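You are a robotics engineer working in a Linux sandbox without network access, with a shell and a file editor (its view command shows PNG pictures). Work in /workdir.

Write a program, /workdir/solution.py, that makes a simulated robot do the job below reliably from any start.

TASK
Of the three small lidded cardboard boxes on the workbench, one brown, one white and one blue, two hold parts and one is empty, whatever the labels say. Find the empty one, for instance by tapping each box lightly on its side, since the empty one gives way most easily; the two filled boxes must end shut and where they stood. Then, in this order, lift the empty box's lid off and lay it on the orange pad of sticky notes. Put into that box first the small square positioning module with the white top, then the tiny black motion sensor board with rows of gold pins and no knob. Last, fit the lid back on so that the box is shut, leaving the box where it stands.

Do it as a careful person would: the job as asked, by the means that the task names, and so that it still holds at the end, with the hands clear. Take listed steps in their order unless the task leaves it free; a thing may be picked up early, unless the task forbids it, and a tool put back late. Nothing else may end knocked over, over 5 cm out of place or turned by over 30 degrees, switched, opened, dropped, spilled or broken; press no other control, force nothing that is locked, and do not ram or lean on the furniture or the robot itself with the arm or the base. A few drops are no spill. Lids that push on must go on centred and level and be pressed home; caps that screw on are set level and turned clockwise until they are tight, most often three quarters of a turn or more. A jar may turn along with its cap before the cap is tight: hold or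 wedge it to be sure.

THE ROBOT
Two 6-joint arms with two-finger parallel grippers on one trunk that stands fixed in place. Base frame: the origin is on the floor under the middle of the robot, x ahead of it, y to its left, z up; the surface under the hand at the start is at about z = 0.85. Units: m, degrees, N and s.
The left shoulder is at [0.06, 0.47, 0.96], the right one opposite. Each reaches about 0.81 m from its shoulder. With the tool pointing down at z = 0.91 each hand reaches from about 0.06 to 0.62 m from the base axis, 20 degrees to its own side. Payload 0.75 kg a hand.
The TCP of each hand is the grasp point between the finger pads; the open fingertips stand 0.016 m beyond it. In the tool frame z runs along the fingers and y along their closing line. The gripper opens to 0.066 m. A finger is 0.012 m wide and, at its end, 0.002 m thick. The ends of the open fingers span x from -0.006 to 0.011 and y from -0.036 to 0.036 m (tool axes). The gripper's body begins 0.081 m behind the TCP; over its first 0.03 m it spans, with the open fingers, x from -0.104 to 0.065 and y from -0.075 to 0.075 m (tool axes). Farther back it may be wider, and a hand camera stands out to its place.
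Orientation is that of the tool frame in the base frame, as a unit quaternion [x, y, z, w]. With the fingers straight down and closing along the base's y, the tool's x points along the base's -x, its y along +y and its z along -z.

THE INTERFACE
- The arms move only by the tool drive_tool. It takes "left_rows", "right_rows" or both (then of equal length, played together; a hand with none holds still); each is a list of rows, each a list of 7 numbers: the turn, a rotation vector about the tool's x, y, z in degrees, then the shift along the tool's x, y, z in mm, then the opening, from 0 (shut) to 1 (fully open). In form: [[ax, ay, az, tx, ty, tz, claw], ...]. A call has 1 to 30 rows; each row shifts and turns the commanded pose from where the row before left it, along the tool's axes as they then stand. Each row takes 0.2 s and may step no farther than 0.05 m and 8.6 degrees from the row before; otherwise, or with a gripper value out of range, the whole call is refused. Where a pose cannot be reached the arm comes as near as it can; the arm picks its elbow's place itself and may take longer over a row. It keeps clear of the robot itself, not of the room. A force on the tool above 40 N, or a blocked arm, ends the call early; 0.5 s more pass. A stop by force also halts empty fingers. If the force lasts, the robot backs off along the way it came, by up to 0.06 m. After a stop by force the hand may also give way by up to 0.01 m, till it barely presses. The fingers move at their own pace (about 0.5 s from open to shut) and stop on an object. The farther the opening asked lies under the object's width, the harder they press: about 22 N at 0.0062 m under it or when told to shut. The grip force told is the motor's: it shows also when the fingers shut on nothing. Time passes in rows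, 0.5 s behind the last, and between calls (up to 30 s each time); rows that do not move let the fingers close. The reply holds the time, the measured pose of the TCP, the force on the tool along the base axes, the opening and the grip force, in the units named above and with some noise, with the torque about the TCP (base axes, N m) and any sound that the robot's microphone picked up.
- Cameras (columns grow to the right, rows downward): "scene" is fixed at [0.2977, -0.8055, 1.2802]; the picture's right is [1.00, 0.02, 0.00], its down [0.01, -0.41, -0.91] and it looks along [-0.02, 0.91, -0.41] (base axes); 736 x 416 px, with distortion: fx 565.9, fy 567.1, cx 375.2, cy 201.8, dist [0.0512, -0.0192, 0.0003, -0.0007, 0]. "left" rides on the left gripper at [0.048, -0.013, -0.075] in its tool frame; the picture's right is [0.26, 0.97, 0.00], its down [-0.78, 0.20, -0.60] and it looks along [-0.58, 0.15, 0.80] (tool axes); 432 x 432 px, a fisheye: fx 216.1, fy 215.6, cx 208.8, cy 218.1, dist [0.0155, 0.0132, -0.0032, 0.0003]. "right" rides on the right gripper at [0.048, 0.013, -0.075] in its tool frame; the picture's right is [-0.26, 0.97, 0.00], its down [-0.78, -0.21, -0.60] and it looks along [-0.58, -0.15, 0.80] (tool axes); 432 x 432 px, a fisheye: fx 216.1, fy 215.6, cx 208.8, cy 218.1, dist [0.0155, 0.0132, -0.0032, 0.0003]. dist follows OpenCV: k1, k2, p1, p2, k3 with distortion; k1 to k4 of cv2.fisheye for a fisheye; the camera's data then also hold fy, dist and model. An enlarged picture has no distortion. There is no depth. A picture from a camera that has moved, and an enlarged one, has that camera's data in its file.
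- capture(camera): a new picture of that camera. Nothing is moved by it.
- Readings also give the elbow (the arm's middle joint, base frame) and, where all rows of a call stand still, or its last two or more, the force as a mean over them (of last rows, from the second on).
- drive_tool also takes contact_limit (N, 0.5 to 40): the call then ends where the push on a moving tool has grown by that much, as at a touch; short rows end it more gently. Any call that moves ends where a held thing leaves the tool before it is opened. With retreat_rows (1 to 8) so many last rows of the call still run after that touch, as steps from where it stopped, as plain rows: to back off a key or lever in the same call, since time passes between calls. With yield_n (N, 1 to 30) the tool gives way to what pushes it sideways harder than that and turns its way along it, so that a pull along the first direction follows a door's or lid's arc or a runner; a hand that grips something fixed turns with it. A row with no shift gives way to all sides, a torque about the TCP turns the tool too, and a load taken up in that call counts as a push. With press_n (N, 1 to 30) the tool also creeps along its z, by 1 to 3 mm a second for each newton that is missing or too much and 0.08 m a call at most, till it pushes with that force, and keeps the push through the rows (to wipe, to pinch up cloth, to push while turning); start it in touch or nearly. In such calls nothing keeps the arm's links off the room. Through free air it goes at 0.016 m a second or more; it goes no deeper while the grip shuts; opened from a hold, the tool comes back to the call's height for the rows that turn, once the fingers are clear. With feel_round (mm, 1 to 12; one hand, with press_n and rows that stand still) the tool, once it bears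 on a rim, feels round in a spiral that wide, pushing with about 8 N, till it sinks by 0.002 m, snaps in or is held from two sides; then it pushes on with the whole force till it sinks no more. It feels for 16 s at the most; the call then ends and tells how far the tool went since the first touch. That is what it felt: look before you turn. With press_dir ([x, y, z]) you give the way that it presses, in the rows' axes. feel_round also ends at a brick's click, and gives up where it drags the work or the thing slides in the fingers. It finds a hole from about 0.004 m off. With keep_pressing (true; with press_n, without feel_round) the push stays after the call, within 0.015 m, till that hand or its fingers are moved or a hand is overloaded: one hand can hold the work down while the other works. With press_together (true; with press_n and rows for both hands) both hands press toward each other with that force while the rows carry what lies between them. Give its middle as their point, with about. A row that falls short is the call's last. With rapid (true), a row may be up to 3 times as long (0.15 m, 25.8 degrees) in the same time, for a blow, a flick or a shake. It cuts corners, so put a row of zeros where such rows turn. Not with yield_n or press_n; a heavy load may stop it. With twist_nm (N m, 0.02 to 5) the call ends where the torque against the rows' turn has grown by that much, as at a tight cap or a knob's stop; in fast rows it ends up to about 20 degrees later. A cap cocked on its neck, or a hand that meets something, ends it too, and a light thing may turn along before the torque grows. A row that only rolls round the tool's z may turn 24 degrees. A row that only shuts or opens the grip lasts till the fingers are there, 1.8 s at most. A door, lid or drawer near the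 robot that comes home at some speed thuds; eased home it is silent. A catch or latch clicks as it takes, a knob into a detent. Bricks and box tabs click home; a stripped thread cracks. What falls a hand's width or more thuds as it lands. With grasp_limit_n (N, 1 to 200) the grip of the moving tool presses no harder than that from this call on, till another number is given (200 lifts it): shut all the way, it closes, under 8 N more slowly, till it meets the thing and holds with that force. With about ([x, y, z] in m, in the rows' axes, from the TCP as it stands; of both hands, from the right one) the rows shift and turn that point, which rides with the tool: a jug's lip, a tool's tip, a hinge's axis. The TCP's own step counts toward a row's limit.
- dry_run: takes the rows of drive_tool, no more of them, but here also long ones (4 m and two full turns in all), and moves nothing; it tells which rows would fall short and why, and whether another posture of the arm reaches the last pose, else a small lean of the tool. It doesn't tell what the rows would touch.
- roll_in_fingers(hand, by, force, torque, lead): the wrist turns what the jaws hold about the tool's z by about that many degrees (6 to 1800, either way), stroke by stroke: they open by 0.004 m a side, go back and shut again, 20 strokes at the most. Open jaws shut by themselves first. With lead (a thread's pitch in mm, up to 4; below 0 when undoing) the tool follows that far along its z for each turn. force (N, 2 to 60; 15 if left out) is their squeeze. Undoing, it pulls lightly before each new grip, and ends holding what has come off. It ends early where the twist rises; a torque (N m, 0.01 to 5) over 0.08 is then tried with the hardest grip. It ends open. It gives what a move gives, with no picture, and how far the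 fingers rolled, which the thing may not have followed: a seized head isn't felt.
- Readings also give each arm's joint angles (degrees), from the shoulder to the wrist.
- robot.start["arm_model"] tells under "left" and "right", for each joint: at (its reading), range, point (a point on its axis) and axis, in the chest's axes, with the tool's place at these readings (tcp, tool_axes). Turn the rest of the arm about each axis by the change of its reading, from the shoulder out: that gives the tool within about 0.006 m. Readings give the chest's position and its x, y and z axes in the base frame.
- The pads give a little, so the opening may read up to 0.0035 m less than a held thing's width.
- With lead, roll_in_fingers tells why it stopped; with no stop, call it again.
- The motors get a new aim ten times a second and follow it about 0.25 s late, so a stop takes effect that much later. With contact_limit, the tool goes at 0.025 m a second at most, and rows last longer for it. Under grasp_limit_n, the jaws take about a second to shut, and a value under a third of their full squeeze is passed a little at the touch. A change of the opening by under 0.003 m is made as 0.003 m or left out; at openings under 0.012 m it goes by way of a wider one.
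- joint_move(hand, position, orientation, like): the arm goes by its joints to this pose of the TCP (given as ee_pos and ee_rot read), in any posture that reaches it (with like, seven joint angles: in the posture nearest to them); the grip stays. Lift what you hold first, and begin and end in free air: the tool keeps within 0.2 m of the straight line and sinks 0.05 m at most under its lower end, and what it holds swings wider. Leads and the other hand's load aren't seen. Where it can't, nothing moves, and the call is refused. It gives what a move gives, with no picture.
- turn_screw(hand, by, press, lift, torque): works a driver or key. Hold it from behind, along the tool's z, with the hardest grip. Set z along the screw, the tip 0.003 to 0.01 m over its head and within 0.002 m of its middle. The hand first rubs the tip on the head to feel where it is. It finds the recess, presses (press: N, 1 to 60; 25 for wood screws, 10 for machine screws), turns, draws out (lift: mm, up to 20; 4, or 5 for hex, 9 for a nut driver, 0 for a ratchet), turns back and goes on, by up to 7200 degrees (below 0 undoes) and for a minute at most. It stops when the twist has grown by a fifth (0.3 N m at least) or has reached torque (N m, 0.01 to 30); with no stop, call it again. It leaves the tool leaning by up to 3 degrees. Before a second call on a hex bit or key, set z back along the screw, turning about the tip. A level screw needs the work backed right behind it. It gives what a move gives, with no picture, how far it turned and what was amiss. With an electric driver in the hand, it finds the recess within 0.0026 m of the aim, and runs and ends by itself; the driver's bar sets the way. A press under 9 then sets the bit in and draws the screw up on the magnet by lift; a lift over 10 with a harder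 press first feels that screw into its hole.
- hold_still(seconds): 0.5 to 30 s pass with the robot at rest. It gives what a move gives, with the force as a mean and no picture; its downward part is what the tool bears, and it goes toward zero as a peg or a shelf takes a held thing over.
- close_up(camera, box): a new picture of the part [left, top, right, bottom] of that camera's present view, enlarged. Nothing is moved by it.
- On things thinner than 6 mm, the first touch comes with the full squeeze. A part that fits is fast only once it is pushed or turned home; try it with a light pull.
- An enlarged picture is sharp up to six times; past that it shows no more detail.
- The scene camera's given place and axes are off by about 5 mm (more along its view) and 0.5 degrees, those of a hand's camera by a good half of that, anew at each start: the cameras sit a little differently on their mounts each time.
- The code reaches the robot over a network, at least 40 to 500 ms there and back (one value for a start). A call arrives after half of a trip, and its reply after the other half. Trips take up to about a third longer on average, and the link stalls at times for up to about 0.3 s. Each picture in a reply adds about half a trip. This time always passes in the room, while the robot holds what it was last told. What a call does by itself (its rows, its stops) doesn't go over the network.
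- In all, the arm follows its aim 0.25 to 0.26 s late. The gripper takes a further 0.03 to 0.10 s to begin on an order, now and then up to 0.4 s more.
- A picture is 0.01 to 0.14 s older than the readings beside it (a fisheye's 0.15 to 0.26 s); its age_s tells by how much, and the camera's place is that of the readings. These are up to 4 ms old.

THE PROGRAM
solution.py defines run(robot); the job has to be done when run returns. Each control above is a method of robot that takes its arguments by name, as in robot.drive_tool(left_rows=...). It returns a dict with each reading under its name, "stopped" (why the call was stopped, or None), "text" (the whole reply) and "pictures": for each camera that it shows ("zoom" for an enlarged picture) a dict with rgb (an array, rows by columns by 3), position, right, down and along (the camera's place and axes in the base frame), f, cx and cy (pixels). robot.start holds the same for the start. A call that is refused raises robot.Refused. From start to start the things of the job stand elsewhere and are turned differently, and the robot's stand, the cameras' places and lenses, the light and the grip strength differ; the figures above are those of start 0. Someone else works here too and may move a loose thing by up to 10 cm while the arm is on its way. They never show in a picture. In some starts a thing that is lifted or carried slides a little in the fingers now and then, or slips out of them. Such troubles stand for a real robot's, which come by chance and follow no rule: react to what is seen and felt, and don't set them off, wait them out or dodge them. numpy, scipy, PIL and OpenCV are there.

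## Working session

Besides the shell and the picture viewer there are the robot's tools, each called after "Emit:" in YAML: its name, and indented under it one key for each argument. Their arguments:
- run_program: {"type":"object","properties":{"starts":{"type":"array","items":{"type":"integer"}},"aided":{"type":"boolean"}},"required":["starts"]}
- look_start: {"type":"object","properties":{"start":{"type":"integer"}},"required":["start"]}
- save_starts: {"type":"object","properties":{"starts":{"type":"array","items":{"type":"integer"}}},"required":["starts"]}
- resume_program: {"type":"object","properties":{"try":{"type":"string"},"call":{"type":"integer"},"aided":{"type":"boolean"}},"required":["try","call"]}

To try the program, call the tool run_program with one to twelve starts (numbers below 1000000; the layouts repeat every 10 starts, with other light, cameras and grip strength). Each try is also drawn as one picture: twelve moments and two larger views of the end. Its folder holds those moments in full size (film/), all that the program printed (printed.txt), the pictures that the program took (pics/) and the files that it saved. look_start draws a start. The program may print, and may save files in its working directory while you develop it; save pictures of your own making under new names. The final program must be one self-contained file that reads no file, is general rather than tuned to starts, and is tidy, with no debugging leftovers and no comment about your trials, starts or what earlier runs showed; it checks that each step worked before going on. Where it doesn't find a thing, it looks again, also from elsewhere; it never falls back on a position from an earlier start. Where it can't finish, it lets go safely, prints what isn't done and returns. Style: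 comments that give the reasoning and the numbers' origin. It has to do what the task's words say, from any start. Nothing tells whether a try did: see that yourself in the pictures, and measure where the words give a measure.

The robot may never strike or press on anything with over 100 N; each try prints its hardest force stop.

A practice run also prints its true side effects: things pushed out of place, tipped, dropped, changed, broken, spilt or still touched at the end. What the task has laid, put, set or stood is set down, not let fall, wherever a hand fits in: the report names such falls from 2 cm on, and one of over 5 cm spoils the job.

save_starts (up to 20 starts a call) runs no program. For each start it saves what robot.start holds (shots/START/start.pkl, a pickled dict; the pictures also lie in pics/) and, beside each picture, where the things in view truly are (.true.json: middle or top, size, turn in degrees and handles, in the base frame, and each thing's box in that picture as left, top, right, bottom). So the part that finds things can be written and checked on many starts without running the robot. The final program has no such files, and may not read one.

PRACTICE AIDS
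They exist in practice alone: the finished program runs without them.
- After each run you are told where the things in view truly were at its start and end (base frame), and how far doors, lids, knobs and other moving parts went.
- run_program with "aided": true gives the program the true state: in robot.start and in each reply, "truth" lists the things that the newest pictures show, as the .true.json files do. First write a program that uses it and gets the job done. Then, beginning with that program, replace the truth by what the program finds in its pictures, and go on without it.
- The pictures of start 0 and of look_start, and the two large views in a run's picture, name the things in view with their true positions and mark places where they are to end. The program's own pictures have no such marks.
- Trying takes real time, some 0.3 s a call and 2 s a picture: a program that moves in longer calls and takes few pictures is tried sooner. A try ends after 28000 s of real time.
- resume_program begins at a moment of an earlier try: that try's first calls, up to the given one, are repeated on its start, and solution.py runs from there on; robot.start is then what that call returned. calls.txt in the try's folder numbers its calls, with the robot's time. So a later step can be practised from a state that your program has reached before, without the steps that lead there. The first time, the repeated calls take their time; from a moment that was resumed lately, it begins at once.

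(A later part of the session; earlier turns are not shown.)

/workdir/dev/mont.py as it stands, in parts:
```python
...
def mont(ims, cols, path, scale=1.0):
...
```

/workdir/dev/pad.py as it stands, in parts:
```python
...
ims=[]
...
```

Emit:
run_program:
  starts: [282,283,284,285,286,287,288,289,290,291]

```text
start 282: the program ran to its end; ended at 636 s after 404 calls; force stops 0; side effects: none; picture: runs/085_start282/film.png
truly, at the start (base frame, m): box lid middle [0.38, -0.039, 0.869], turned -90.0 degrees; sticky notes middle [0.312, -0.309, 0.855], turned 141.0 degrees; positioning module middle [0.434, -0.06, 0.853], turned 85.0 degrees; parts box middle [0.38, -0.039, 0.861], turned -90.0 degrees; motion sensor board middle [0.426, -0.271, 0.856], turned 142.0 degrees; box lid middle [0.25, -0.039, 0.869], turned -90.0 degrees; parts box middle [0.25, -0.039, 0.861], turned -90.0 degrees; box lid middle [0.28, 0.121, 0.869], turned -90.0 degrees; parts box middle [0.28, 0.121, 0.861], turned -90.0 degrees; encoder knob middle [0.509, 0.019, 0.875], turned to 0.0 degrees (shut 0.0, open 360.0); black lead middle [0.499, -0.033, 0.864]; rotary encoder middle [0.513, 0.019, 0.859], turned -87.0 degrees; display module middle [0.513, 0.066, 0.854], turned -88.0 degrees; charger board middle [0.516, 0.04, 0.854], turned -89.0 degrees; servo plug middle [0.573, -0.186, 0.853], turned 0.0 degrees; red lead middle [0.503, 0.145, 0.865]
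truly, at the end (base frame, m): box lid middle [0.377, -0.039, 0.869], turned -90.0 degrees; sticky notes middle [0.312, -0.309, 0.855], turned 141.0 degrees; parts box middle [0.378, -0.039, 0.861], turned -90.0 degrees; motion sensor board middle [0.379, -0.021, 0.858], turned 180.0 degrees; probe lead middle [0.542, 0.524, 0.857]; brass tip cleaner middle [0.56, -0.51, 0.863], turned -90.0 degrees; solder wire middle [0.538, -0.602, 0.876]; iron cord middle [0.551, -0.582, 0.857]; solder spool middle [0.57, -0.605, 0.888], turned to -0.0 degrees (shut 0.0, open 360.0); soldering iron middle [0.629, -0.425, 0.891], turned 0.0 degrees; box lid middle [0.28, 0.121, 0.869], turned -90.0 degrees; parts box middle [0.28, 0.121, 0.861], turned -90.0 degrees; solder reel stand middle [0.57, -0.605, 0.874], turned -90.0 degrees; red lead middle [0.503, 0.145, 0.865]; header board middle [0.63, -0.295, 0.858], turned -90.0 degrees; iron rest middle [0.657, -0.425, 0.876], turned -90.0 degrees
truly, parts that move: encoder knob turns from 0 (shut) to 360 (open) degrees: 0 at the start, 0 to 0 on the way, 0 at the end; servo tester switch turns from -12 (shut) to 12 (open) degrees: -12 at the start, -12 to -12 on the way, -12 at the end; servo tester dial turns from -90 (shut) to 90 (open) degrees: 0 at the start, 0 to 0 on the way, 0 at the end; solder spool turns from 0 (shut) to 360 (open) degrees: -0 at the start, -0 to -0 on the way, -0 at the end
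The white box is empty.
Trouble: the white lid does not sit right on the white box.
Done: both parts are in the white box, and all three boxes are shut.

start 283: the program ran to its end; ended at 633 s after 406 calls; force stops 0; side effects: none; picture: runs/085_start283/film.png
truly, at the start (base frame, m): box lid middle [0.38, 0.044, 0.869], turned -90.0 degrees; sticky notes middle [0.256, -0.132, 0.855], turned -22.0 degrees; positioning module middle [0.328, 0.102, 0.853], turned 42.0 degrees; parts box middle [0.38, 0.044, 0.861], turned -90.0 degrees; motion sensor board middle [0.392, -0.116, 0.856], turned -65.0 degrees; box lid middle [0.25, 0.044, 0.869], turned -90.0 degrees; parts box middle [0.25, 0.044, 0.861], turned -90.0 degrees; box lid middle [0.28, 0.204, 0.869], turned -90.0 degrees; parts box middle [0.28, 0.204, 0.861], turned -90.0 degrees; black lead middle [0.499, -0.083, 0.864]; encoder knob middle [0.509, -0.031, 0.875], turned to 0.0 degrees (shut 0.0, open 360.0); rotary encoder middle [0.513, -0.031, 0.859], turned -87.0 degrees; red lead middle [0.503, 0.095, 0.865]; charger board middle [0.516, -0.01, 0.854], turned -89.0 degrees; servo lead middle [0.561, -0.118, 0.856]; display module middle [0.513, 0.016, 0.854], turned -88.0 degrees
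truly, at the end (base frame, m): box lid middle [0.381, 0.046, 0.869], turned -89.0 degrees; sticky notes middle [0.256, -0.132, 0.855], turned -22.0 degrees; positioning module middle [0.383, 0.054, 0.855], turned 91.0 degrees; parts box middle [0.382, 0.046, 0.861], turned -89.0 degrees; motion sensor board middle [0.386, 0.029, 0.858], turned 4.0 degrees; box lid middle [0.28, 0.204, 0.869], turned -90.0 degrees; parts box middle [0.28, 0.204, 0.861], turned -90.0 degrees; probe lead middle [0.542, 0.474, 0.857]; brass tip cleaner middle [0.56, -0.56, 0.863], turned -90.0 degrees; solder wire middle [0.538, -0.652, 0.876]; soldering iron middle [0.629, -0.475, 0.891], turned 0.0 degrees; iron cord middle [0.551, -0.632, 0.857]; probe lead middle [0.61, 0.445, 0.86]; solder spool middle [0.57, -0.655, 0.888], turned to -0.0 degrees (shut 0.0, open 360.0); solder reel stand middle [0.57, -0.655, 0.874], turned -90.0 degrees; test probe middle [0.615, 0.315, 0.857], turned -90.0 degrees
truly, parts that move: encoder knob turns from 0 (shut) to 360 (open) degrees: 0 at the start, 0 to 0 on the way, 0 at the end; solder spool turns from 0 (shut) to 360 (open) degrees: -0 at the start, -0 to -0 on the way, -0 at the end; servo tester switch turns from -12 (shut) to 12 (open) degrees: -12 at the start, -12 to -12 on the way, -12 at the end; servo tester dial turns from -90 (shut) to 90 (open) degrees: 0 at the start, 0 to 0 on the way, 0 at the end; meter dial turns from -60 (shut) to 60 (open) degrees: -60 at the start, -60 to -60 on the way, -60 at the end
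The white box is empty.
Trouble: the left arm was stopped: stopped in row 7 (left hand): the held thing left the tool; the commanded pose is now the measured one.
Done: both parts are in the white box, and all three boxes are shut.

start 284: the program ran to its end; ended at 448 s after 284 calls; force stops 0; side effects: none; picture: runs/085_start284/film.png
truly, at the start (base frame, m): 
truly, at the end (base frame, m): box lid middle [0.379, 0.113, 0.869], turned -90.0 degrees; sticky notes middle [0.315, -0.007, 0.855], turned -66.0 degrees; positioning module middle [0.38, 0.102, 0.855], turned -179.0 degrees; parts box middle [0.38, 0.113, 0.861], turned -90.0 degrees; motion sensor board middle [0.379, 0.124, 0.858], turned -90.0 degrees; box lid middle [0.28, 0.271, 0.869], turned -90.0 degrees; parts box middle [0.28, 0.271, 0.861], turned -90.0 degrees; brass tip cleaner middle [0.56, -0.61, 0.863], turned -90.0 degrees; soldering iron middle [0.629, -0.525, 0.891], turned 0.0 degrees; probe lead middle [0.61, 0.395, 0.86]; box lid middle [0.25, 0.111, 0.869], turned -90.0 degrees; parts box middle [0.25, 0.111, 0.861], turned -90.0 degrees; solder wire middle [0.538, -0.702, 0.876]; header board middle [0.63, -0.395, 0.858], turned -90.0 degrees; iron cord middle [0.551, -0.682, 0.857]; solder spool middle [0.57, -0.705, 0.888], turned to -0.0 degrees (shut 0.0, open 360.0)
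truly, parts that move: solder spool turns from 0 (shut) to 360 (open) degrees: -0 at the start, -0 to -0 on the way, -0 at the end; encoder knob turns from 0 (shut) to 360 (open) degrees: 0 at the start, 0 to 0 on the way, 0 at the end
The white box is empty.
Trouble: the motion sensor board is not where it was expected.
Done: both parts are in the white box, and all three boxes are shut.

start 285: the program ran to its end; ended at 451 s after 329 calls; force stops 0; side effects: none; picture: runs/085_start285/film.png
truly, at the start (base frame, m): box lid middle [0.38, -0.055, 0.869], turned -90.0 degrees; sticky notes middle [0.239, -0.156, 0.855], turned -21.0 degrees; positioning module middle [0.329, 0.006, 0.853], turned 70.0 degrees; parts box middle [0.38, -0.055, 0.861], turned -90.0 degrees; motion sensor board middle [0.421, -0.284, 0.856], turned -56.0 degrees; box lid middle [0.28, 0.105, 0.869], turned -90.0 degrees; parts box middle [0.28, 0.105, 0.861], turned -90.0 degrees; box lid middle [0.25, -0.055, 0.869], turned -90.0 degrees; parts box middle [0.25, -0.055, 0.861], turned -90.0 degrees; soldering iron middle [0.629, -0.425, 0.891], turned 0.0 degrees; brass tip cleaner middle [0.56, -0.51, 0.863], turned -90.0 degrees; encoder knob middle [0.509, 0.019, 0.875], turned to 0.0 degrees (shut 0.0, open 360.0); black lead middle [0.499, -0.033, 0.864]; display module middle [0.513, 0.066, 0.854], turned -88.0 degrees; rotary encoder middle [0.513, 0.019, 0.859], turned -87.0 degrees; red lead middle [0.503, 0.145, 0.865]
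truly, at the end (base frame, m): box lid middle [0.379, -0.057, 0.869], turned -89.0 degrees; sticky notes middle [0.239, -0.156, 0.855], turned -21.0 degrees; positioning module middle [0.381, -0.046, 0.855], turned 91.0 degrees; parts box middle [0.38, -0.057, 0.861], turned -89.0 degrees; probe lead middle [0.542, 0.524, 0.857]; brass tip cleaner middle [0.56, -0.51, 0.863], turned -90.0 degrees; solder wire middle [0.538, -0.602, 0.876]; iron cord middle [0.552, -0.582, 0.857]; solder spool middle [0.57, -0.605, 0.888], turned to -0.0 degrees (shut 0.0, open 360.0); soldering iron middle [0.629, -0.425, 0.891], turned 0.0 degrees; solder reel stand middle [0.57, -0.605, 0.874], turned -90.0 degrees; probe lead middle [0.61, 0.495, 0.86]; box lid middle [0.28, 0.105, 0.869], turned -90.0 degrees; test probe middle [0.615, 0.365, 0.857], turned -90.0 degrees; parts box middle [0.28, 0.105, 0.861], turned -90.0 degrees; iron rest middle [0.657, -0.425, 0.876], turned -90.0 degrees
truly, parts that move: encoder knob turns from 0 (shut) to 360 (open) degrees: 0 at the start, 0 to 0 on the way, 0 at the end; solder spool turns from 0 (shut) to 360 (open) degrees: -0 at the start, -0 to -0 on the way, -0 at the end; servo tester switch turns from -12 (shut) to 12 (open) degrees: -12 at the start, -12 to -12 on the way, -12 at the end; servo tester dial turns from -90 (shut) to 90 (open) degrees: 0 at the start, 0 to 0 on the way, 0 at the end
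The white box is empty.
Done: both parts are in the white box, and all three boxes are shut.

start 286: the program ran to its end; ended at 541 s after 357 calls; force stops 0; side effects: none; picture: runs/085_start286/film.png
truly, at the start (base frame, m): box lid middle [0.38, 0.191, 0.869], turned -90.0 degrees; sticky notes middle [0.305, 0.008, 0.855], turned -172.0 degrees; positioning module middle [0.421, 0.283, 0.853], turned -79.0 degrees; parts box middle [0.38, 0.191, 0.861], turned -90.0 degrees; motion sensor board middle [0.407, 0.111, 0.856], turned 137.0 degrees; box lid middle [0.28, 0.351, 0.869], turned -90.0 degrees; brass tip cleaner middle [0.56, -0.56, 0.863], turned -90.0 degrees; soldering iron middle [0.629, -0.475, 0.891], turned 0.0 degrees; parts box middle [0.28, 0.351, 0.861], turned -90.0 degrees; solder wire middle [0.538, -0.652, 0.876]; iron cord middle [0.552, -0.632, 0.857]; solder spool middle [0.57, -0.655, 0.888], turned to -0.0 degrees (shut 0.0, open 360.0); probe lead middle [0.542, 0.474, 0.857]; solder reel stand middle [0.57, -0.655, 0.874], turned -90.0 degrees; header board middle [0.63, -0.345, 0.858], turned -90.0 degrees; iron rest middle [0.657, -0.475, 0.876], turned -90.0 degrees
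truly, at the end (base frame, m): box lid middle [0.379, 0.192, 0.869], turned -90.0 degrees; sticky notes middle [0.305, 0.008, 0.855], turned -172.0 degrees; positioning module middle [0.379, 0.182, 0.855], turned -90.0 degrees; parts box middle [0.38, 0.191, 0.861], turned -90.0 degrees; motion sensor board middle [0.379, 0.209, 0.858], turned 179.0 degrees; box lid middle [0.28, 0.351, 0.869], turned -90.0 degrees; parts box middle [0.28, 0.351, 0.861], turned -90.0 degrees; box lid middle [0.25, 0.191, 0.869], turned -90.0 degrees; parts box middle [0.25, 0.191, 0.861], turned -90.0 degrees; probe lead middle [0.542, 0.474, 0.857]; brass tip cleaner middle [0.56, -0.56, 0.863], turned -90.0 degrees; solder wire middle [0.538, -0.652, 0.876]; soldering iron middle [0.629, -0.475, 0.891], turned 0.0 degrees; iron cord middle [0.552, -0.632, 0.857]; probe lead middle [0.61, 0.445, 0.86]; solder spool middle [0.57, -0.655, 0.888], turned to -0.0 degrees (shut 0.0, open 360.0)
truly, parts that move: solder spool turns from 0 (shut) to 360 (open) degrees: -0 at the start, -0 to -0 on the way, -0 at the end
The white box is empty.
Trouble: the left arm was stopped: stopped in row 11 (left hand): the held thing left the tool; the commanded pose is now the measured one.
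Trouble: the motion sensor board is not where it was expected.
Done: both parts are in the white box, and all three boxes are shut.

start 287: the program ran to its end; ended at 473 s after 295 calls; force stops 0; side effects: none; picture: runs/085_start287/film.png
truly, at the start (base frame, m): box lid middle [0.38, 0.237, 0.869], turned -90.0 degrees; sticky notes middle [0.238, -0.037, 0.855], turned -9.0 degrees; positioning module middle [0.447, 0.289, 0.853], turned 129.0 degrees; parts box middle [0.38, 0.237, 0.861], turned -90.0 degrees; motion sensor board middle [0.431, 0.107, 0.856], turned -39.0 degrees; brass tip cleaner middle [0.56, -0.51, 0.863], turned -90.0 degrees; solder wire middle [0.538, -0.602, 0.876]; iron cord middle [0.552, -0.582, 0.857]; solder spool middle [0.57, -0.605, 0.888], turned to -0.0 degrees (shut 0.0, open 360.0); soldering iron middle [0.629, -0.425, 0.891], turned 0.0 degrees; box lid middle [0.28, 0.397, 0.869], turned -90.0 degrees; solder reel stand middle [0.57, -0.605, 0.874], turned -90.0 degrees; parts box middle [0.28, 0.397, 0.861], turned -90.0 degrees; box lid middle [0.25, 0.237, 0.869], turned -90.0 degrees; parts box middle [0.25, 0.237, 0.861], turned -90.0 degrees; iron rest middle [0.657, -0.425, 0.876], turned -90.0 degrees
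truly, at the end (base frame, m): box lid middle [0.38, 0.238, 0.869], turned -90.0 degrees; sticky notes middle [0.238, -0.037, 0.855], turned -9.0 degrees; positioning module middle [0.383, 0.227, 0.855], turned 90.0 degrees; motion sensor board middle [0.378, 0.252, 0.858], turned -90.0 degrees; box lid middle [0.28, 0.397, 0.869], turned -90.0 degrees; parts box middle [0.28, 0.397, 0.861], turned -90.0 degrees; box lid middle [0.25, 0.237, 0.869], turned -90.0 degrees; parts box middle [0.25, 0.237, 0.861], turned -90.0 degrees; probe lead middle [0.542, 0.524, 0.857]; brass tip cleaner middle [0.56, -0.51, 0.863], turned -90.0 degrees; iron cord middle [0.552, -0.582, 0.857]; solder spool middle [0.57, -0.605, 0.888], turned to -0.0 degrees (shut 0.0, open 360.0); soldering iron middle [0.629, -0.425, 0.891], turned 0.0 degrees; solder reel stand middle [0.57, -0.605, 0.874], turned -90.0 degrees; probe lead middle [0.61, 0.495, 0.86]; test probe middle [0.615, 0.365, 0.857], turned -90.0 degrees
truly, parts that move: solder spool turns from 0 (shut) to 360 (open) degrees: -0 at the start, -0 to -0 on the way, -0 at the end; servo tester switch turns from -12 (shut) to 12 (open) degrees: -12 at the start, -12 to -12 on the way, -12 at the end; servo tester dial turns from -90 (shut) to 90 (open) degrees: 0 at the start, 0 to 0 on the way, 0 at the end; encoder knob turns from 0 (shut) to 360 (open) degrees: 0 at the start, 0 to 0 on the way, 0 at the end
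The white box is empty.
Done: both parts are in the white box, and all three boxes are shut.

start 288: the program ran to its end; ended at 483 s after 285 calls; force stops 0; side effects: none; picture: runs/085_start288/film.png
truly, at the start (base frame, m): box lid middle [0.38, 0.195, 0.869], turned -90.0 degrees; sticky notes middle [0.293, 0.091, 0.855], turned -40.0 degrees; positioning module middle [0.418, 0.274, 0.853], turned 63.0 degrees; parts box middle [0.38, 0.195, 0.861], turned -90.0 degrees; motion sensor board middle [0.433, 0.158, 0.856], turned -56.0 degrees; box lid middle [0.28, 0.355, 0.869], turned -90.0 degrees; brass tip cleaner middle [0.56, -0.56, 0.863], turned -90.0 degrees; parts box middle [0.28, 0.355, 0.861], turned -90.0 degrees; soldering iron middle [0.629, -0.475, 0.891], turned 0.0 degrees; iron cord middle [0.552, -0.632, 0.857]; solder spool middle [0.57, -0.655, 0.888], turned to -0.0 degrees (shut 0.0, open 360.0); solder reel stand middle [0.57, -0.655, 0.874], turned -90.0 degrees; header board middle [0.63, -0.345, 0.858], turned -90.0 degrees; iron rest middle [0.657, -0.475, 0.876], turned -90.0 degrees; box lid middle [0.25, 0.195, 0.869], turned -90.0 degrees; probe lead middle [0.542, 0.474, 0.857]
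truly, at the end (base frame, m): box lid middle [0.38, 0.196, 0.869], turned -90.0 degrees; sticky notes middle [0.293, 0.091, 0.855], turned -40.0 degrees; positioning module middle [0.38, 0.205, 0.855], turned 91.0 degrees; parts box middle [0.38, 0.196, 0.861], turned -90.0 degrees; motion sensor board middle [0.381, 0.178, 0.858], turned 1.0 degrees; box lid middle [0.28, 0.355, 0.869], turned -90.0 degrees; parts box middle [0.28, 0.355, 0.861], turned -90.0 degrees; box lid middle [0.25, 0.195, 0.869], turned -90.0 degrees; parts box middle [0.25, 0.195, 0.861], turned -90.0 degrees; probe lead middle [0.542, 0.474, 0.857]; brass tip cleaner middle [0.56, -0.56, 0.863], turned -90.0 degrees; soldering iron middle [0.629, -0.475, 0.891], turned 0.0 degrees; iron cord middle [0.552, -0.632, 0.857]; probe lead middle [0.61, 0.445, 0.86]; solder spool middle [0.57, -0.655, 0.888], turned to -0.0 degrees (shut 0.0, open 360.0); solder reel stand middle [0.57, -0.655, 0.874], turned -90.0 degrees
truly, parts that move: solder spool turns from 0 (shut) to 360 (open) degrees: -0 at the start, -0 to -0 on the way, -0 at the end; encoder knob turns from 0 (shut) to 360 (open) degrees: 0 at the start, 0 to 0 on the way, 0 at the end; servo tester switch turns from -12 (shut) to 12 (open) degrees: -12 at the start, -12 to -12 on the way, -12 at the end; servo tester dial turns from -90 (shut) to 90 (open) degrees: 0 at the start, 0 to 0 on the way, 0 at the end
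The white box is empty.
Done: both parts are in the white box, and all three boxes are shut.

start 289: the program ran to its end; ended at 457 s after 307 calls; force stops 0; side effects: none; picture: runs/085_start289/film.png
truly, at the start (base frame, m): box lid middle [0.38, -0.19, 0.869], turned -90.0 degrees; sticky notes middle [0.239, -0.439, 0.855], turned -57.0 degrees; positioning module middle [0.434, -0.073, 0.853], turned 37.0 degrees; parts box middle [0.38, -0.19, 0.861], turned -90.0 degrees; motion sensor board middle [0.351, -0.277, 0.856], turned 148.0 degrees; probe lead middle [0.542, 0.424, 0.857]; probe lead middle [0.61, 0.395, 0.86]; meter dial middle [0.69, 0.45, 0.89], turned to -60.0 degrees (shut -60.0, open 60.0); box lid middle [0.25, -0.19, 0.869], turned -90.0 degrees; test probe middle [0.615, 0.265, 0.857], turned -90.0 degrees; hot plate switch middle [0.641, 0.647, 0.877], turned to -12.0 degrees (shut -12.0, open 12.0); multimeter middle [0.696, 0.45, 0.873], turned -90.0 degrees; parts box middle [0.25, -0.19, 0.861], turned -90.0 degrees; test probe middle [0.665, 0.265, 0.857], turned -90.0 degrees; reflow hot plate middle [0.718, 0.605, 0.883], turned -90.0 degrees; power resistor middle [0.712, 0.29, 0.857], turned -90.0 degrees
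truly, at the end (base frame, m): box lid middle [0.379, -0.19, 0.869], turned -90.0 degrees; sticky notes middle [0.239, -0.439, 0.855], turned -57.0 degrees; parts box middle [0.38, -0.189, 0.861], turned -90.0 degrees; box lid middle [0.25, -0.19, 0.869], turned -90.0 degrees; probe lead middle [0.542, 0.424, 0.857]; parts box middle [0.25, -0.19, 0.861], turned -90.0 degrees; brass tip cleaner middle [0.56, -0.61, 0.863], turned -90.0 degrees; soldering iron middle [0.629, -0.525, 0.891], turned 0.0 degrees; probe lead middle [0.61, 0.395, 0.86]; servo plug middle [0.573, -0.286, 0.853], turned 0.0 degrees; header board middle [0.63, -0.395, 0.858], turned -90.0 degrees; iron cord middle [0.552, -0.682, 0.857]; solder spool middle [0.57, -0.705, 0.888], turned to -0.0 degrees (shut 0.0, open 360.0); test probe middle [0.615, 0.265, 0.857], turned -90.0 degrees; solder reel stand middle [0.57, -0.705, 0.874], turned -90.0 degrees; iron rest middle [0.657, -0.525, 0.876], turned -90.0 degrees
truly, parts that move: meter dial turns from -60 (shut) to 60 (open) degrees: -60 at the start, -60 to -60 on the way, -60 at the end; hot plate switch turns from -12 (shut) to 12 (open) degrees: -12 at the start, -12 to -12 on the way, -12 at the end; solder spool turns from 0 (shut) to 360 (open) degrees: -0 at the start, -0 to -0 on the way, -0 at the end; encoder knob turns from 0 (shut) to 360 (open) degrees: 0 at the start, 0 to 0 on the way, 0 at the end; servo tester switch turns from -12 (shut) to 12 (open) degrees: -12 at the start, -12 to -12 on the way, -12 at the end; servo tester dial turns from -90 (shut) to 90 (open) degrees: 0 at the start, 0 to 0 on the way, 0 at the end
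The white box is empty.
Trouble: the right arm was stopped: stopped in row 7 (right hand): the held thing left the tool; the commanded pose is now the measured one.
Done: both parts are in the white box, and all three boxes are shut.

start 290: the program ran to its end; ended at 503 s after 324 calls; force stops 0; side effects: none; picture: runs/085_start290/film.png
truly, at the start (base frame, m): box lid middle [0.43, -0.017, 0.869], turned -90.0 degrees; sticky notes middle [0.384, -0.257, 0.855], turned 122.0 degrees; positioning module middle [0.415, 0.071, 0.853], turned 20.0 degrees; parts box middle [0.43, -0.017, 0.861], turned -90.0 degrees; motion sensor board middle [0.426, -0.13, 0.856], turned 70.0 degrees; box lid middle [0.3, -0.017, 0.869], turned -90.0 degrees; box lid middle [0.33, 0.143, 0.869], turned -90.0 degrees; parts box middle [0.3, -0.017, 0.861], turned -90.0 degrees; parts box middle [0.33, 0.143, 0.861], turned -90.0 degrees; black lead middle [0.549, -0.033, 0.864]; servo plug middle [0.623, -0.186, 0.853], turned 0.0 degrees; encoder knob middle [0.559, 0.019, 0.875], turned to 0.0 degrees (shut 0.0, open 360.0); red lead middle [0.553, 0.145, 0.865]; servo lead middle [0.611, -0.068, 0.856]; display module middle [0.563, 0.066, 0.854], turned -88.0 degrees; rotary encoder middle [0.563, 0.019, 0.859], turned -87.0 degrees
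truly, at the end (base frame, m): box lid middle [0.428, -0.017, 0.869], turned -90.0 degrees; sticky notes middle [0.384, -0.257, 0.855], turned 122.0 degrees; positioning module middle [0.43, -0.032, 0.855], turned 0.0 degrees; parts box middle [0.429, -0.017, 0.861], turned -90.0 degrees; motion sensor board middle [0.429, -0.001, 0.858], turned 94.0 degrees; box lid middle [0.33, 0.143, 0.869], turned -90.0 degrees; parts box middle [0.33, 0.143, 0.861], turned -90.0 degrees; probe lead middle [0.592, 0.524, 0.857]; solder wire middle [0.588, -0.602, 0.876]; brass tip cleaner middle [0.61, -0.51, 0.863], turned -90.0 degrees; iron cord middle [0.601, -0.582, 0.857]; solder spool middle [0.62, -0.605, 0.888], turned to -0.0 degrees (shut 0.0, open 360.0); soldering iron middle [0.679, -0.425, 0.891], turned 0.0 degrees; solder reel stand middle [0.62, -0.605, 0.874], turned -90.0 degrees; probe lead middle [0.66, 0.495, 0.86]
truly, parts that move: encoder knob turns from 0 (shut) to 360 (open) degrees: 0 at the start, 0 to 0 on the way, 0 at the end; servo tester switch turns from -12 (shut) to 12 (open) degrees: -12 at the start, -12 to -12 on the way, -12 at the end; solder spool turns from 0 (shut) to 360 (open) degrees: -0 at the start, -0 to -0 on the way, -0 at the end; servo tester dial turns from -90 (shut) to 90 (open) degrees: 0 at the start, 0 to 0 on the way, 0 at the end
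Trouble: the white lid is not where it was expected.
The white box is empty.
Done: both parts are in the white box, and all three boxes are shut.

start 291: the program ran to its end; ended at 903 s after 476 calls; force stops 0; side effects: none; picture: runs/085_start291/film.png
truly, at the start (base frame, m): 
truly, at the end (base frame, m): box lid middle [0.379, 0.04, 0.869], turned -90.0 degrees; sticky notes middle [0.293, -0.118, 0.855], turned 145.0 degrees; positioning module middle [0.379, 0.031, 0.855], turned -179.0 degrees; parts box middle [0.379, 0.041, 0.861], turned -90.0 degrees; motion sensor board middle [0.379, 0.058, 0.858], turned 92.0 degrees; box lid middle [0.28, 0.199, 0.869], turned -90.0 degrees; parts box middle [0.28, 0.199, 0.861], turned -90.0 degrees; probe lead middle [0.542, 0.474, 0.857]; brass tip cleaner middle [0.56, -0.56, 0.863], turned -90.0 degrees; soldering iron middle [0.629, -0.475, 0.891], turned 0.0 degrees; iron cord middle [0.552, -0.632, 0.857]; probe lead middle [0.61, 0.445, 0.86]; solder spool middle [0.57, -0.655, 0.888], turned to -0.0 degrees (shut 0.0, open 360.0); solder reel stand middle [0.57, -0.655, 0.874], turned -90.0 degrees; test probe middle [0.615, 0.315, 0.857], turned -90.0 degrees; header board middle [0.63, -0.345, 0.858], turned -90.0 degrees
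truly, parts that move: encoder knob turns from 0 (shut) to 360 (open) degrees: 0 at the start, 0 to 0 on the way, 0 at the end; meter dial turns from -60 (shut) to 60 (open) degrees: -60 at the start, -60 to -60 on the way, -60 at the end; plus contact spring slides from 0 (shut) to 2 (open) mm: -0 at the start, -0 to -0 on the way, -0 at the end; solder spool turns from 0 (shut) to 360 (open) degrees: -0 at the start, -0 to -0 on the way, -0 at the end; servo tester switch turns from -12 (shut) to 12 (open) degrees: -12 at the start, -12 to -12 on the way, -12 at the end; servo tester dial turns from -90 (shut) to 90 (open) degrees: 0 at the start, 0 to 0 on the way, 0 at the end
The white box is empty.
Trouble: the left arm was stopped: stopped in row 14 (left hand): the held thing left the tool; the commanded pose is now the measured one.
Trouble: the positioning module is not where it was expected.
Done: both parts are in the white box, and all three boxes are shut.
```

```bash
cd /workdir/dev; cat chk.py; python3 chk.py 085 0 5 m1.png; python3 chk.py 085 5 10 m2.png
```

```text
# chk.py RUN : per try the last look into the open box, the three lids' last looks, and the end frame
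import sys,glob,cv2,numpy as np; from mont import mont
num=lambda f:int(f.split('/')[-1].split('_')[0]); S=230; ims=[]
def sq(i,t):
    s=S/max(i.shape[:2]); i=cv2.resize(i,None,fx=s,fy=s,interpolation=cv2.INTER_AREA); cv2.putText(i,t,(3,14),0,.5,(0,0,255),1); return i
runs=sorted(glob.glob(f'/workdir/runs/{sys.argv[1]}_*'))[int(sys.argv[2]):int(sys.argv[3])]
for r in runs:
    z=sorted(glob.glob(r+'/pics/*_zoom.png'),key=num)
    for k in (-6,-3,-2,-1): ims.append(sq(cv2.imread(z[k]),f'{r[-3:]} {num(z[k])}'))
    fs=sorted(glob.glob(r+'/film/*.png'))
    for f in (fs[5],fs[-1]): ims.append(sq(cv2.imread(f)[120:400,170:470],f.split('_')[-1][:-4]))
mont(ims,6,sys.argv[4])
```

View /workdir/dev/m1.png

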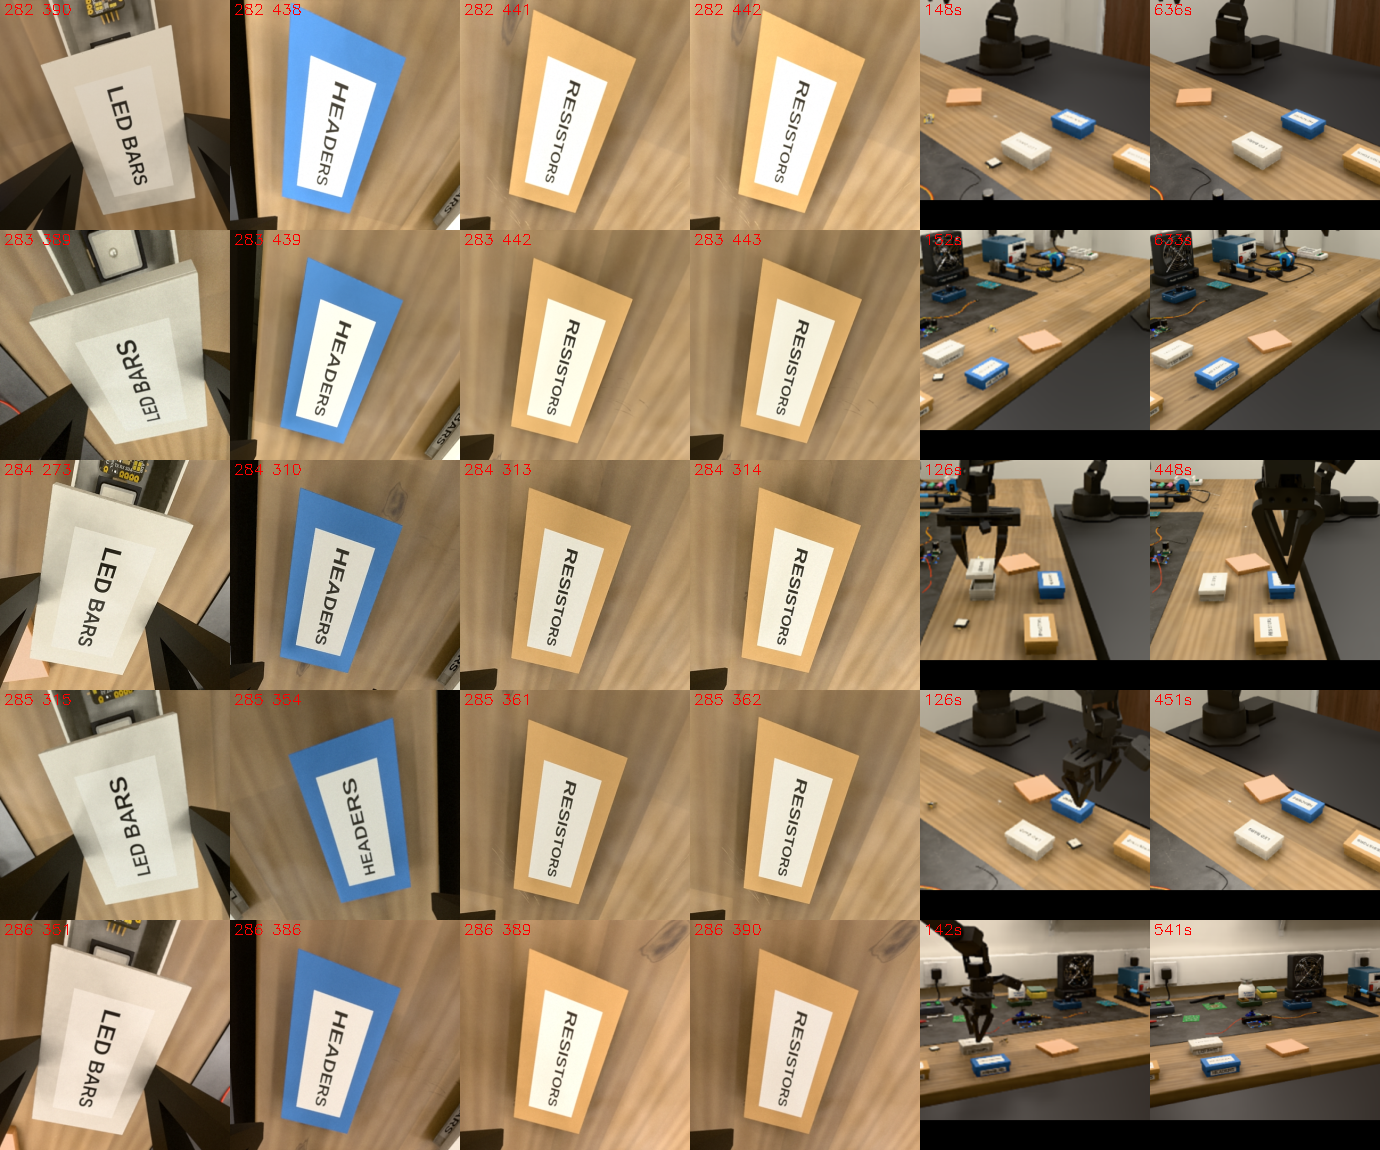

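View /workdir/dev/m2.png

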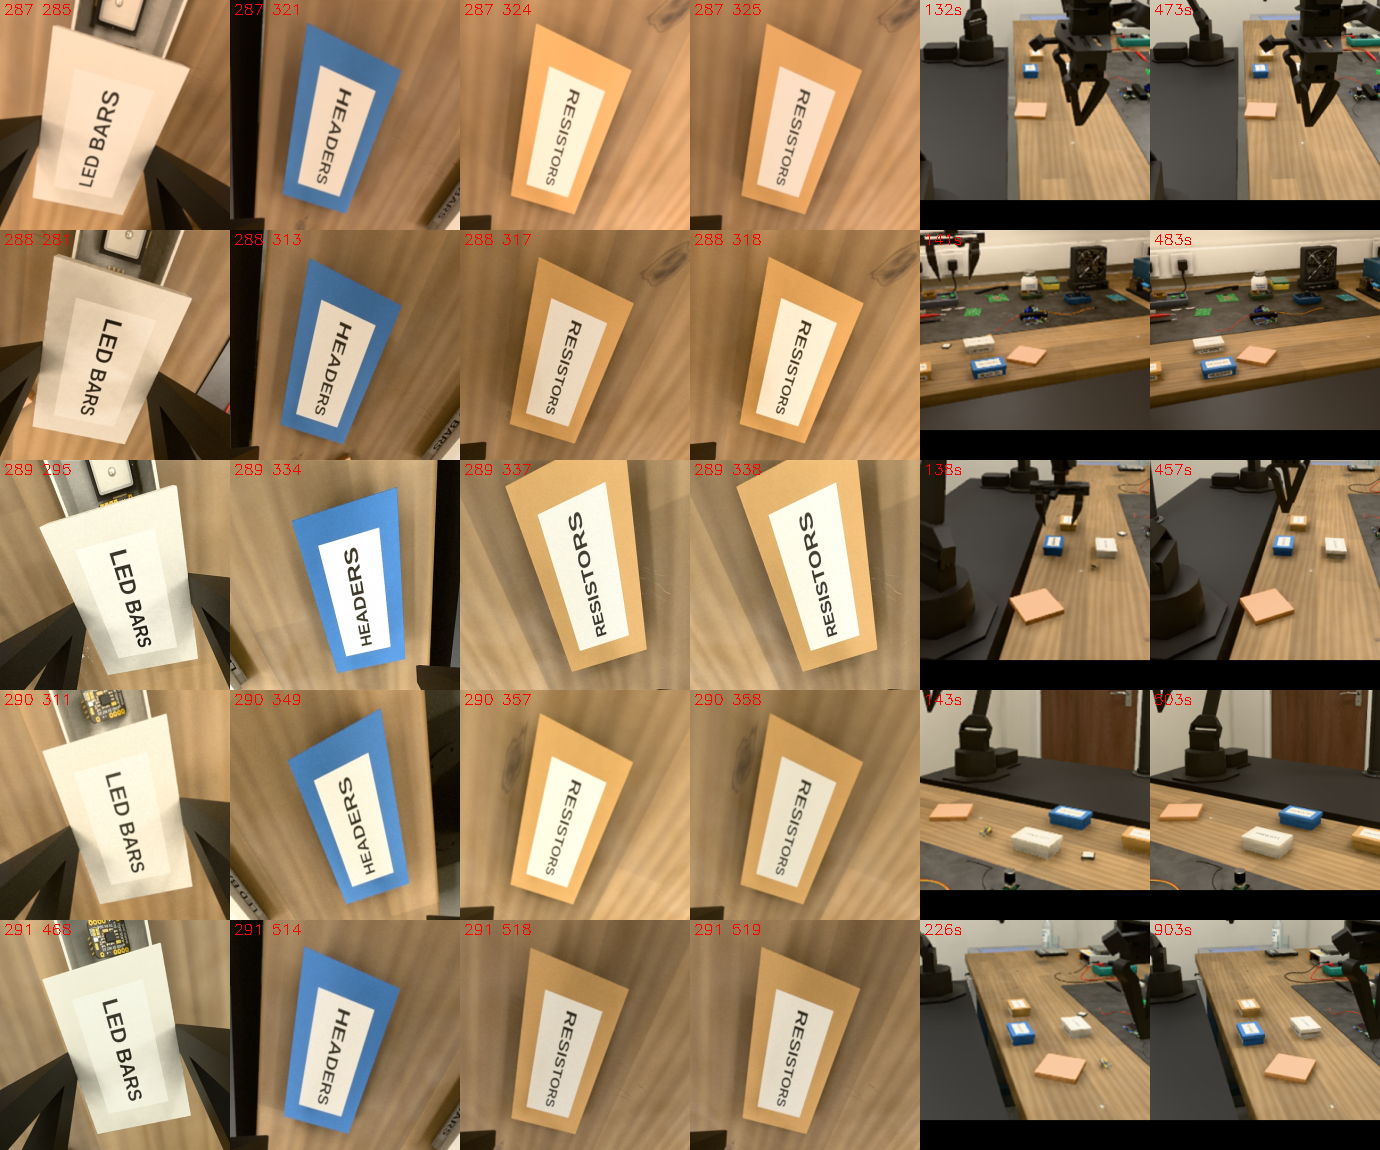

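```bash
cd /workdir/dev && cat pad.py; cat > inbox.py <<'E'
# inbox.py RUN : the last looks into the open box before the lid goes on
import sys,glob,cv2; from mont import mont
num=lambda f:int(f.split('/')[-1].split('_')[0]); S=270; ims=[]
def sq(i,t):
    s=S/max(i.shape[:2]); i=cv2.resize(i,None,fx=s,fy=s,interpolation=cv2.INTER_AREA); cv2.putText(i,t,(3,14),0,.5,(0,0,255),1); return i
for r in sorted(glob.glob(f'/workdir/runs/{sys.argv[1]}_*')):
    z=sorted(glob.glob(r+'/pics/*_zoom.png'),key=num)
    ims.append(sq(cv2.imread(z[-8]),f'{r[-3:]} {num(z[-8])}'))
mont(ims,5,'m2.png')
E
python3 inbox.py 085; python3 pad.py 085
```

```text
# pad.py RUN : a frame from the middle of each try, where the lid should lie on the pad
import sys,glob,cv2; from mont import mont
ims=[]
for r in sorted(glob.glob(f'/workdir/runs/{sys.argv[1]}_*')):
    fs=sorted(glob.glob(r+'/film/*.png')); t=lambda f:int(f.split('_')[-1][:-5])
    f=min(fs,key=lambda f:abs(t(f)-.55*t(fs[-1])))
    i=cv2.imread(f)[140:380,170:490].copy(); cv2.putText(i,f'{r[-3:]} {t(f)}s',(3,14),0,.5,(0,0,255),1); ims.append(i)
mont(ims,5,'m1.png')
```

View /workdir/dev/m2.png

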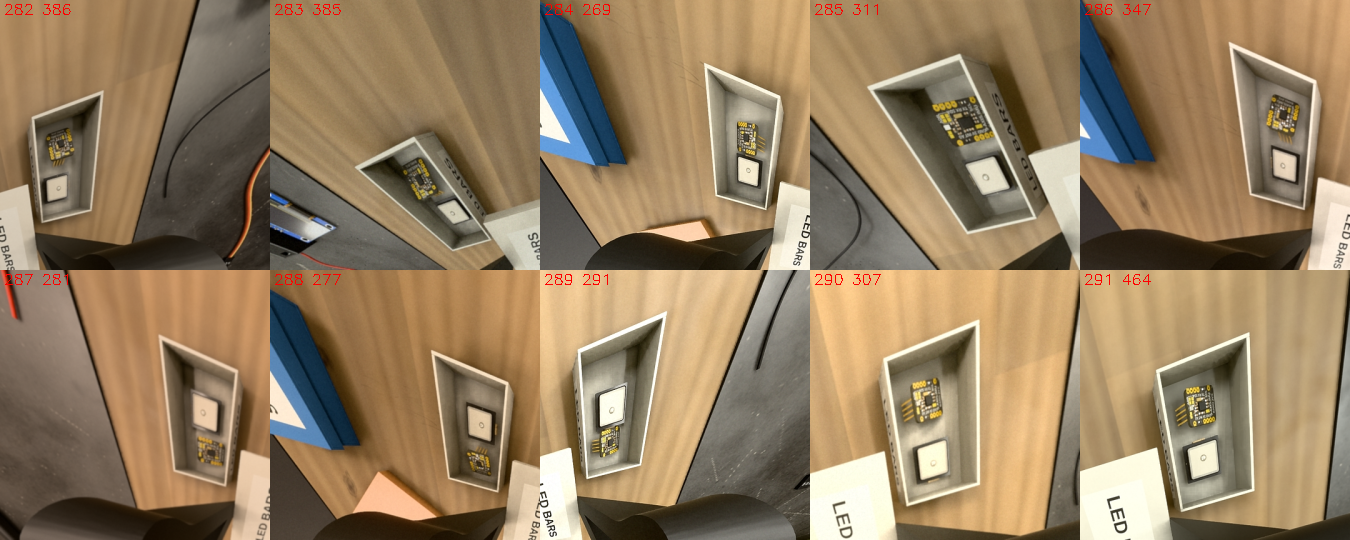

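View /workdir/dev/m1.png

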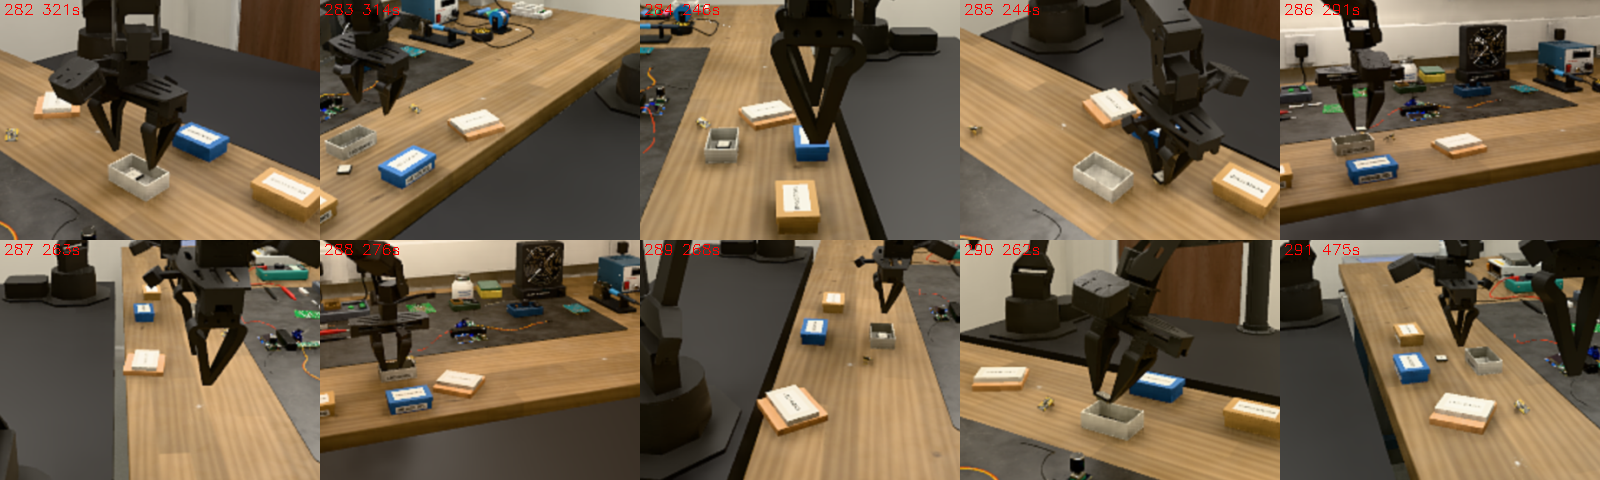

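```bash
cd /workdir/dev; cmp ../solution.py final_085.py && echo same
```

```text
same
```

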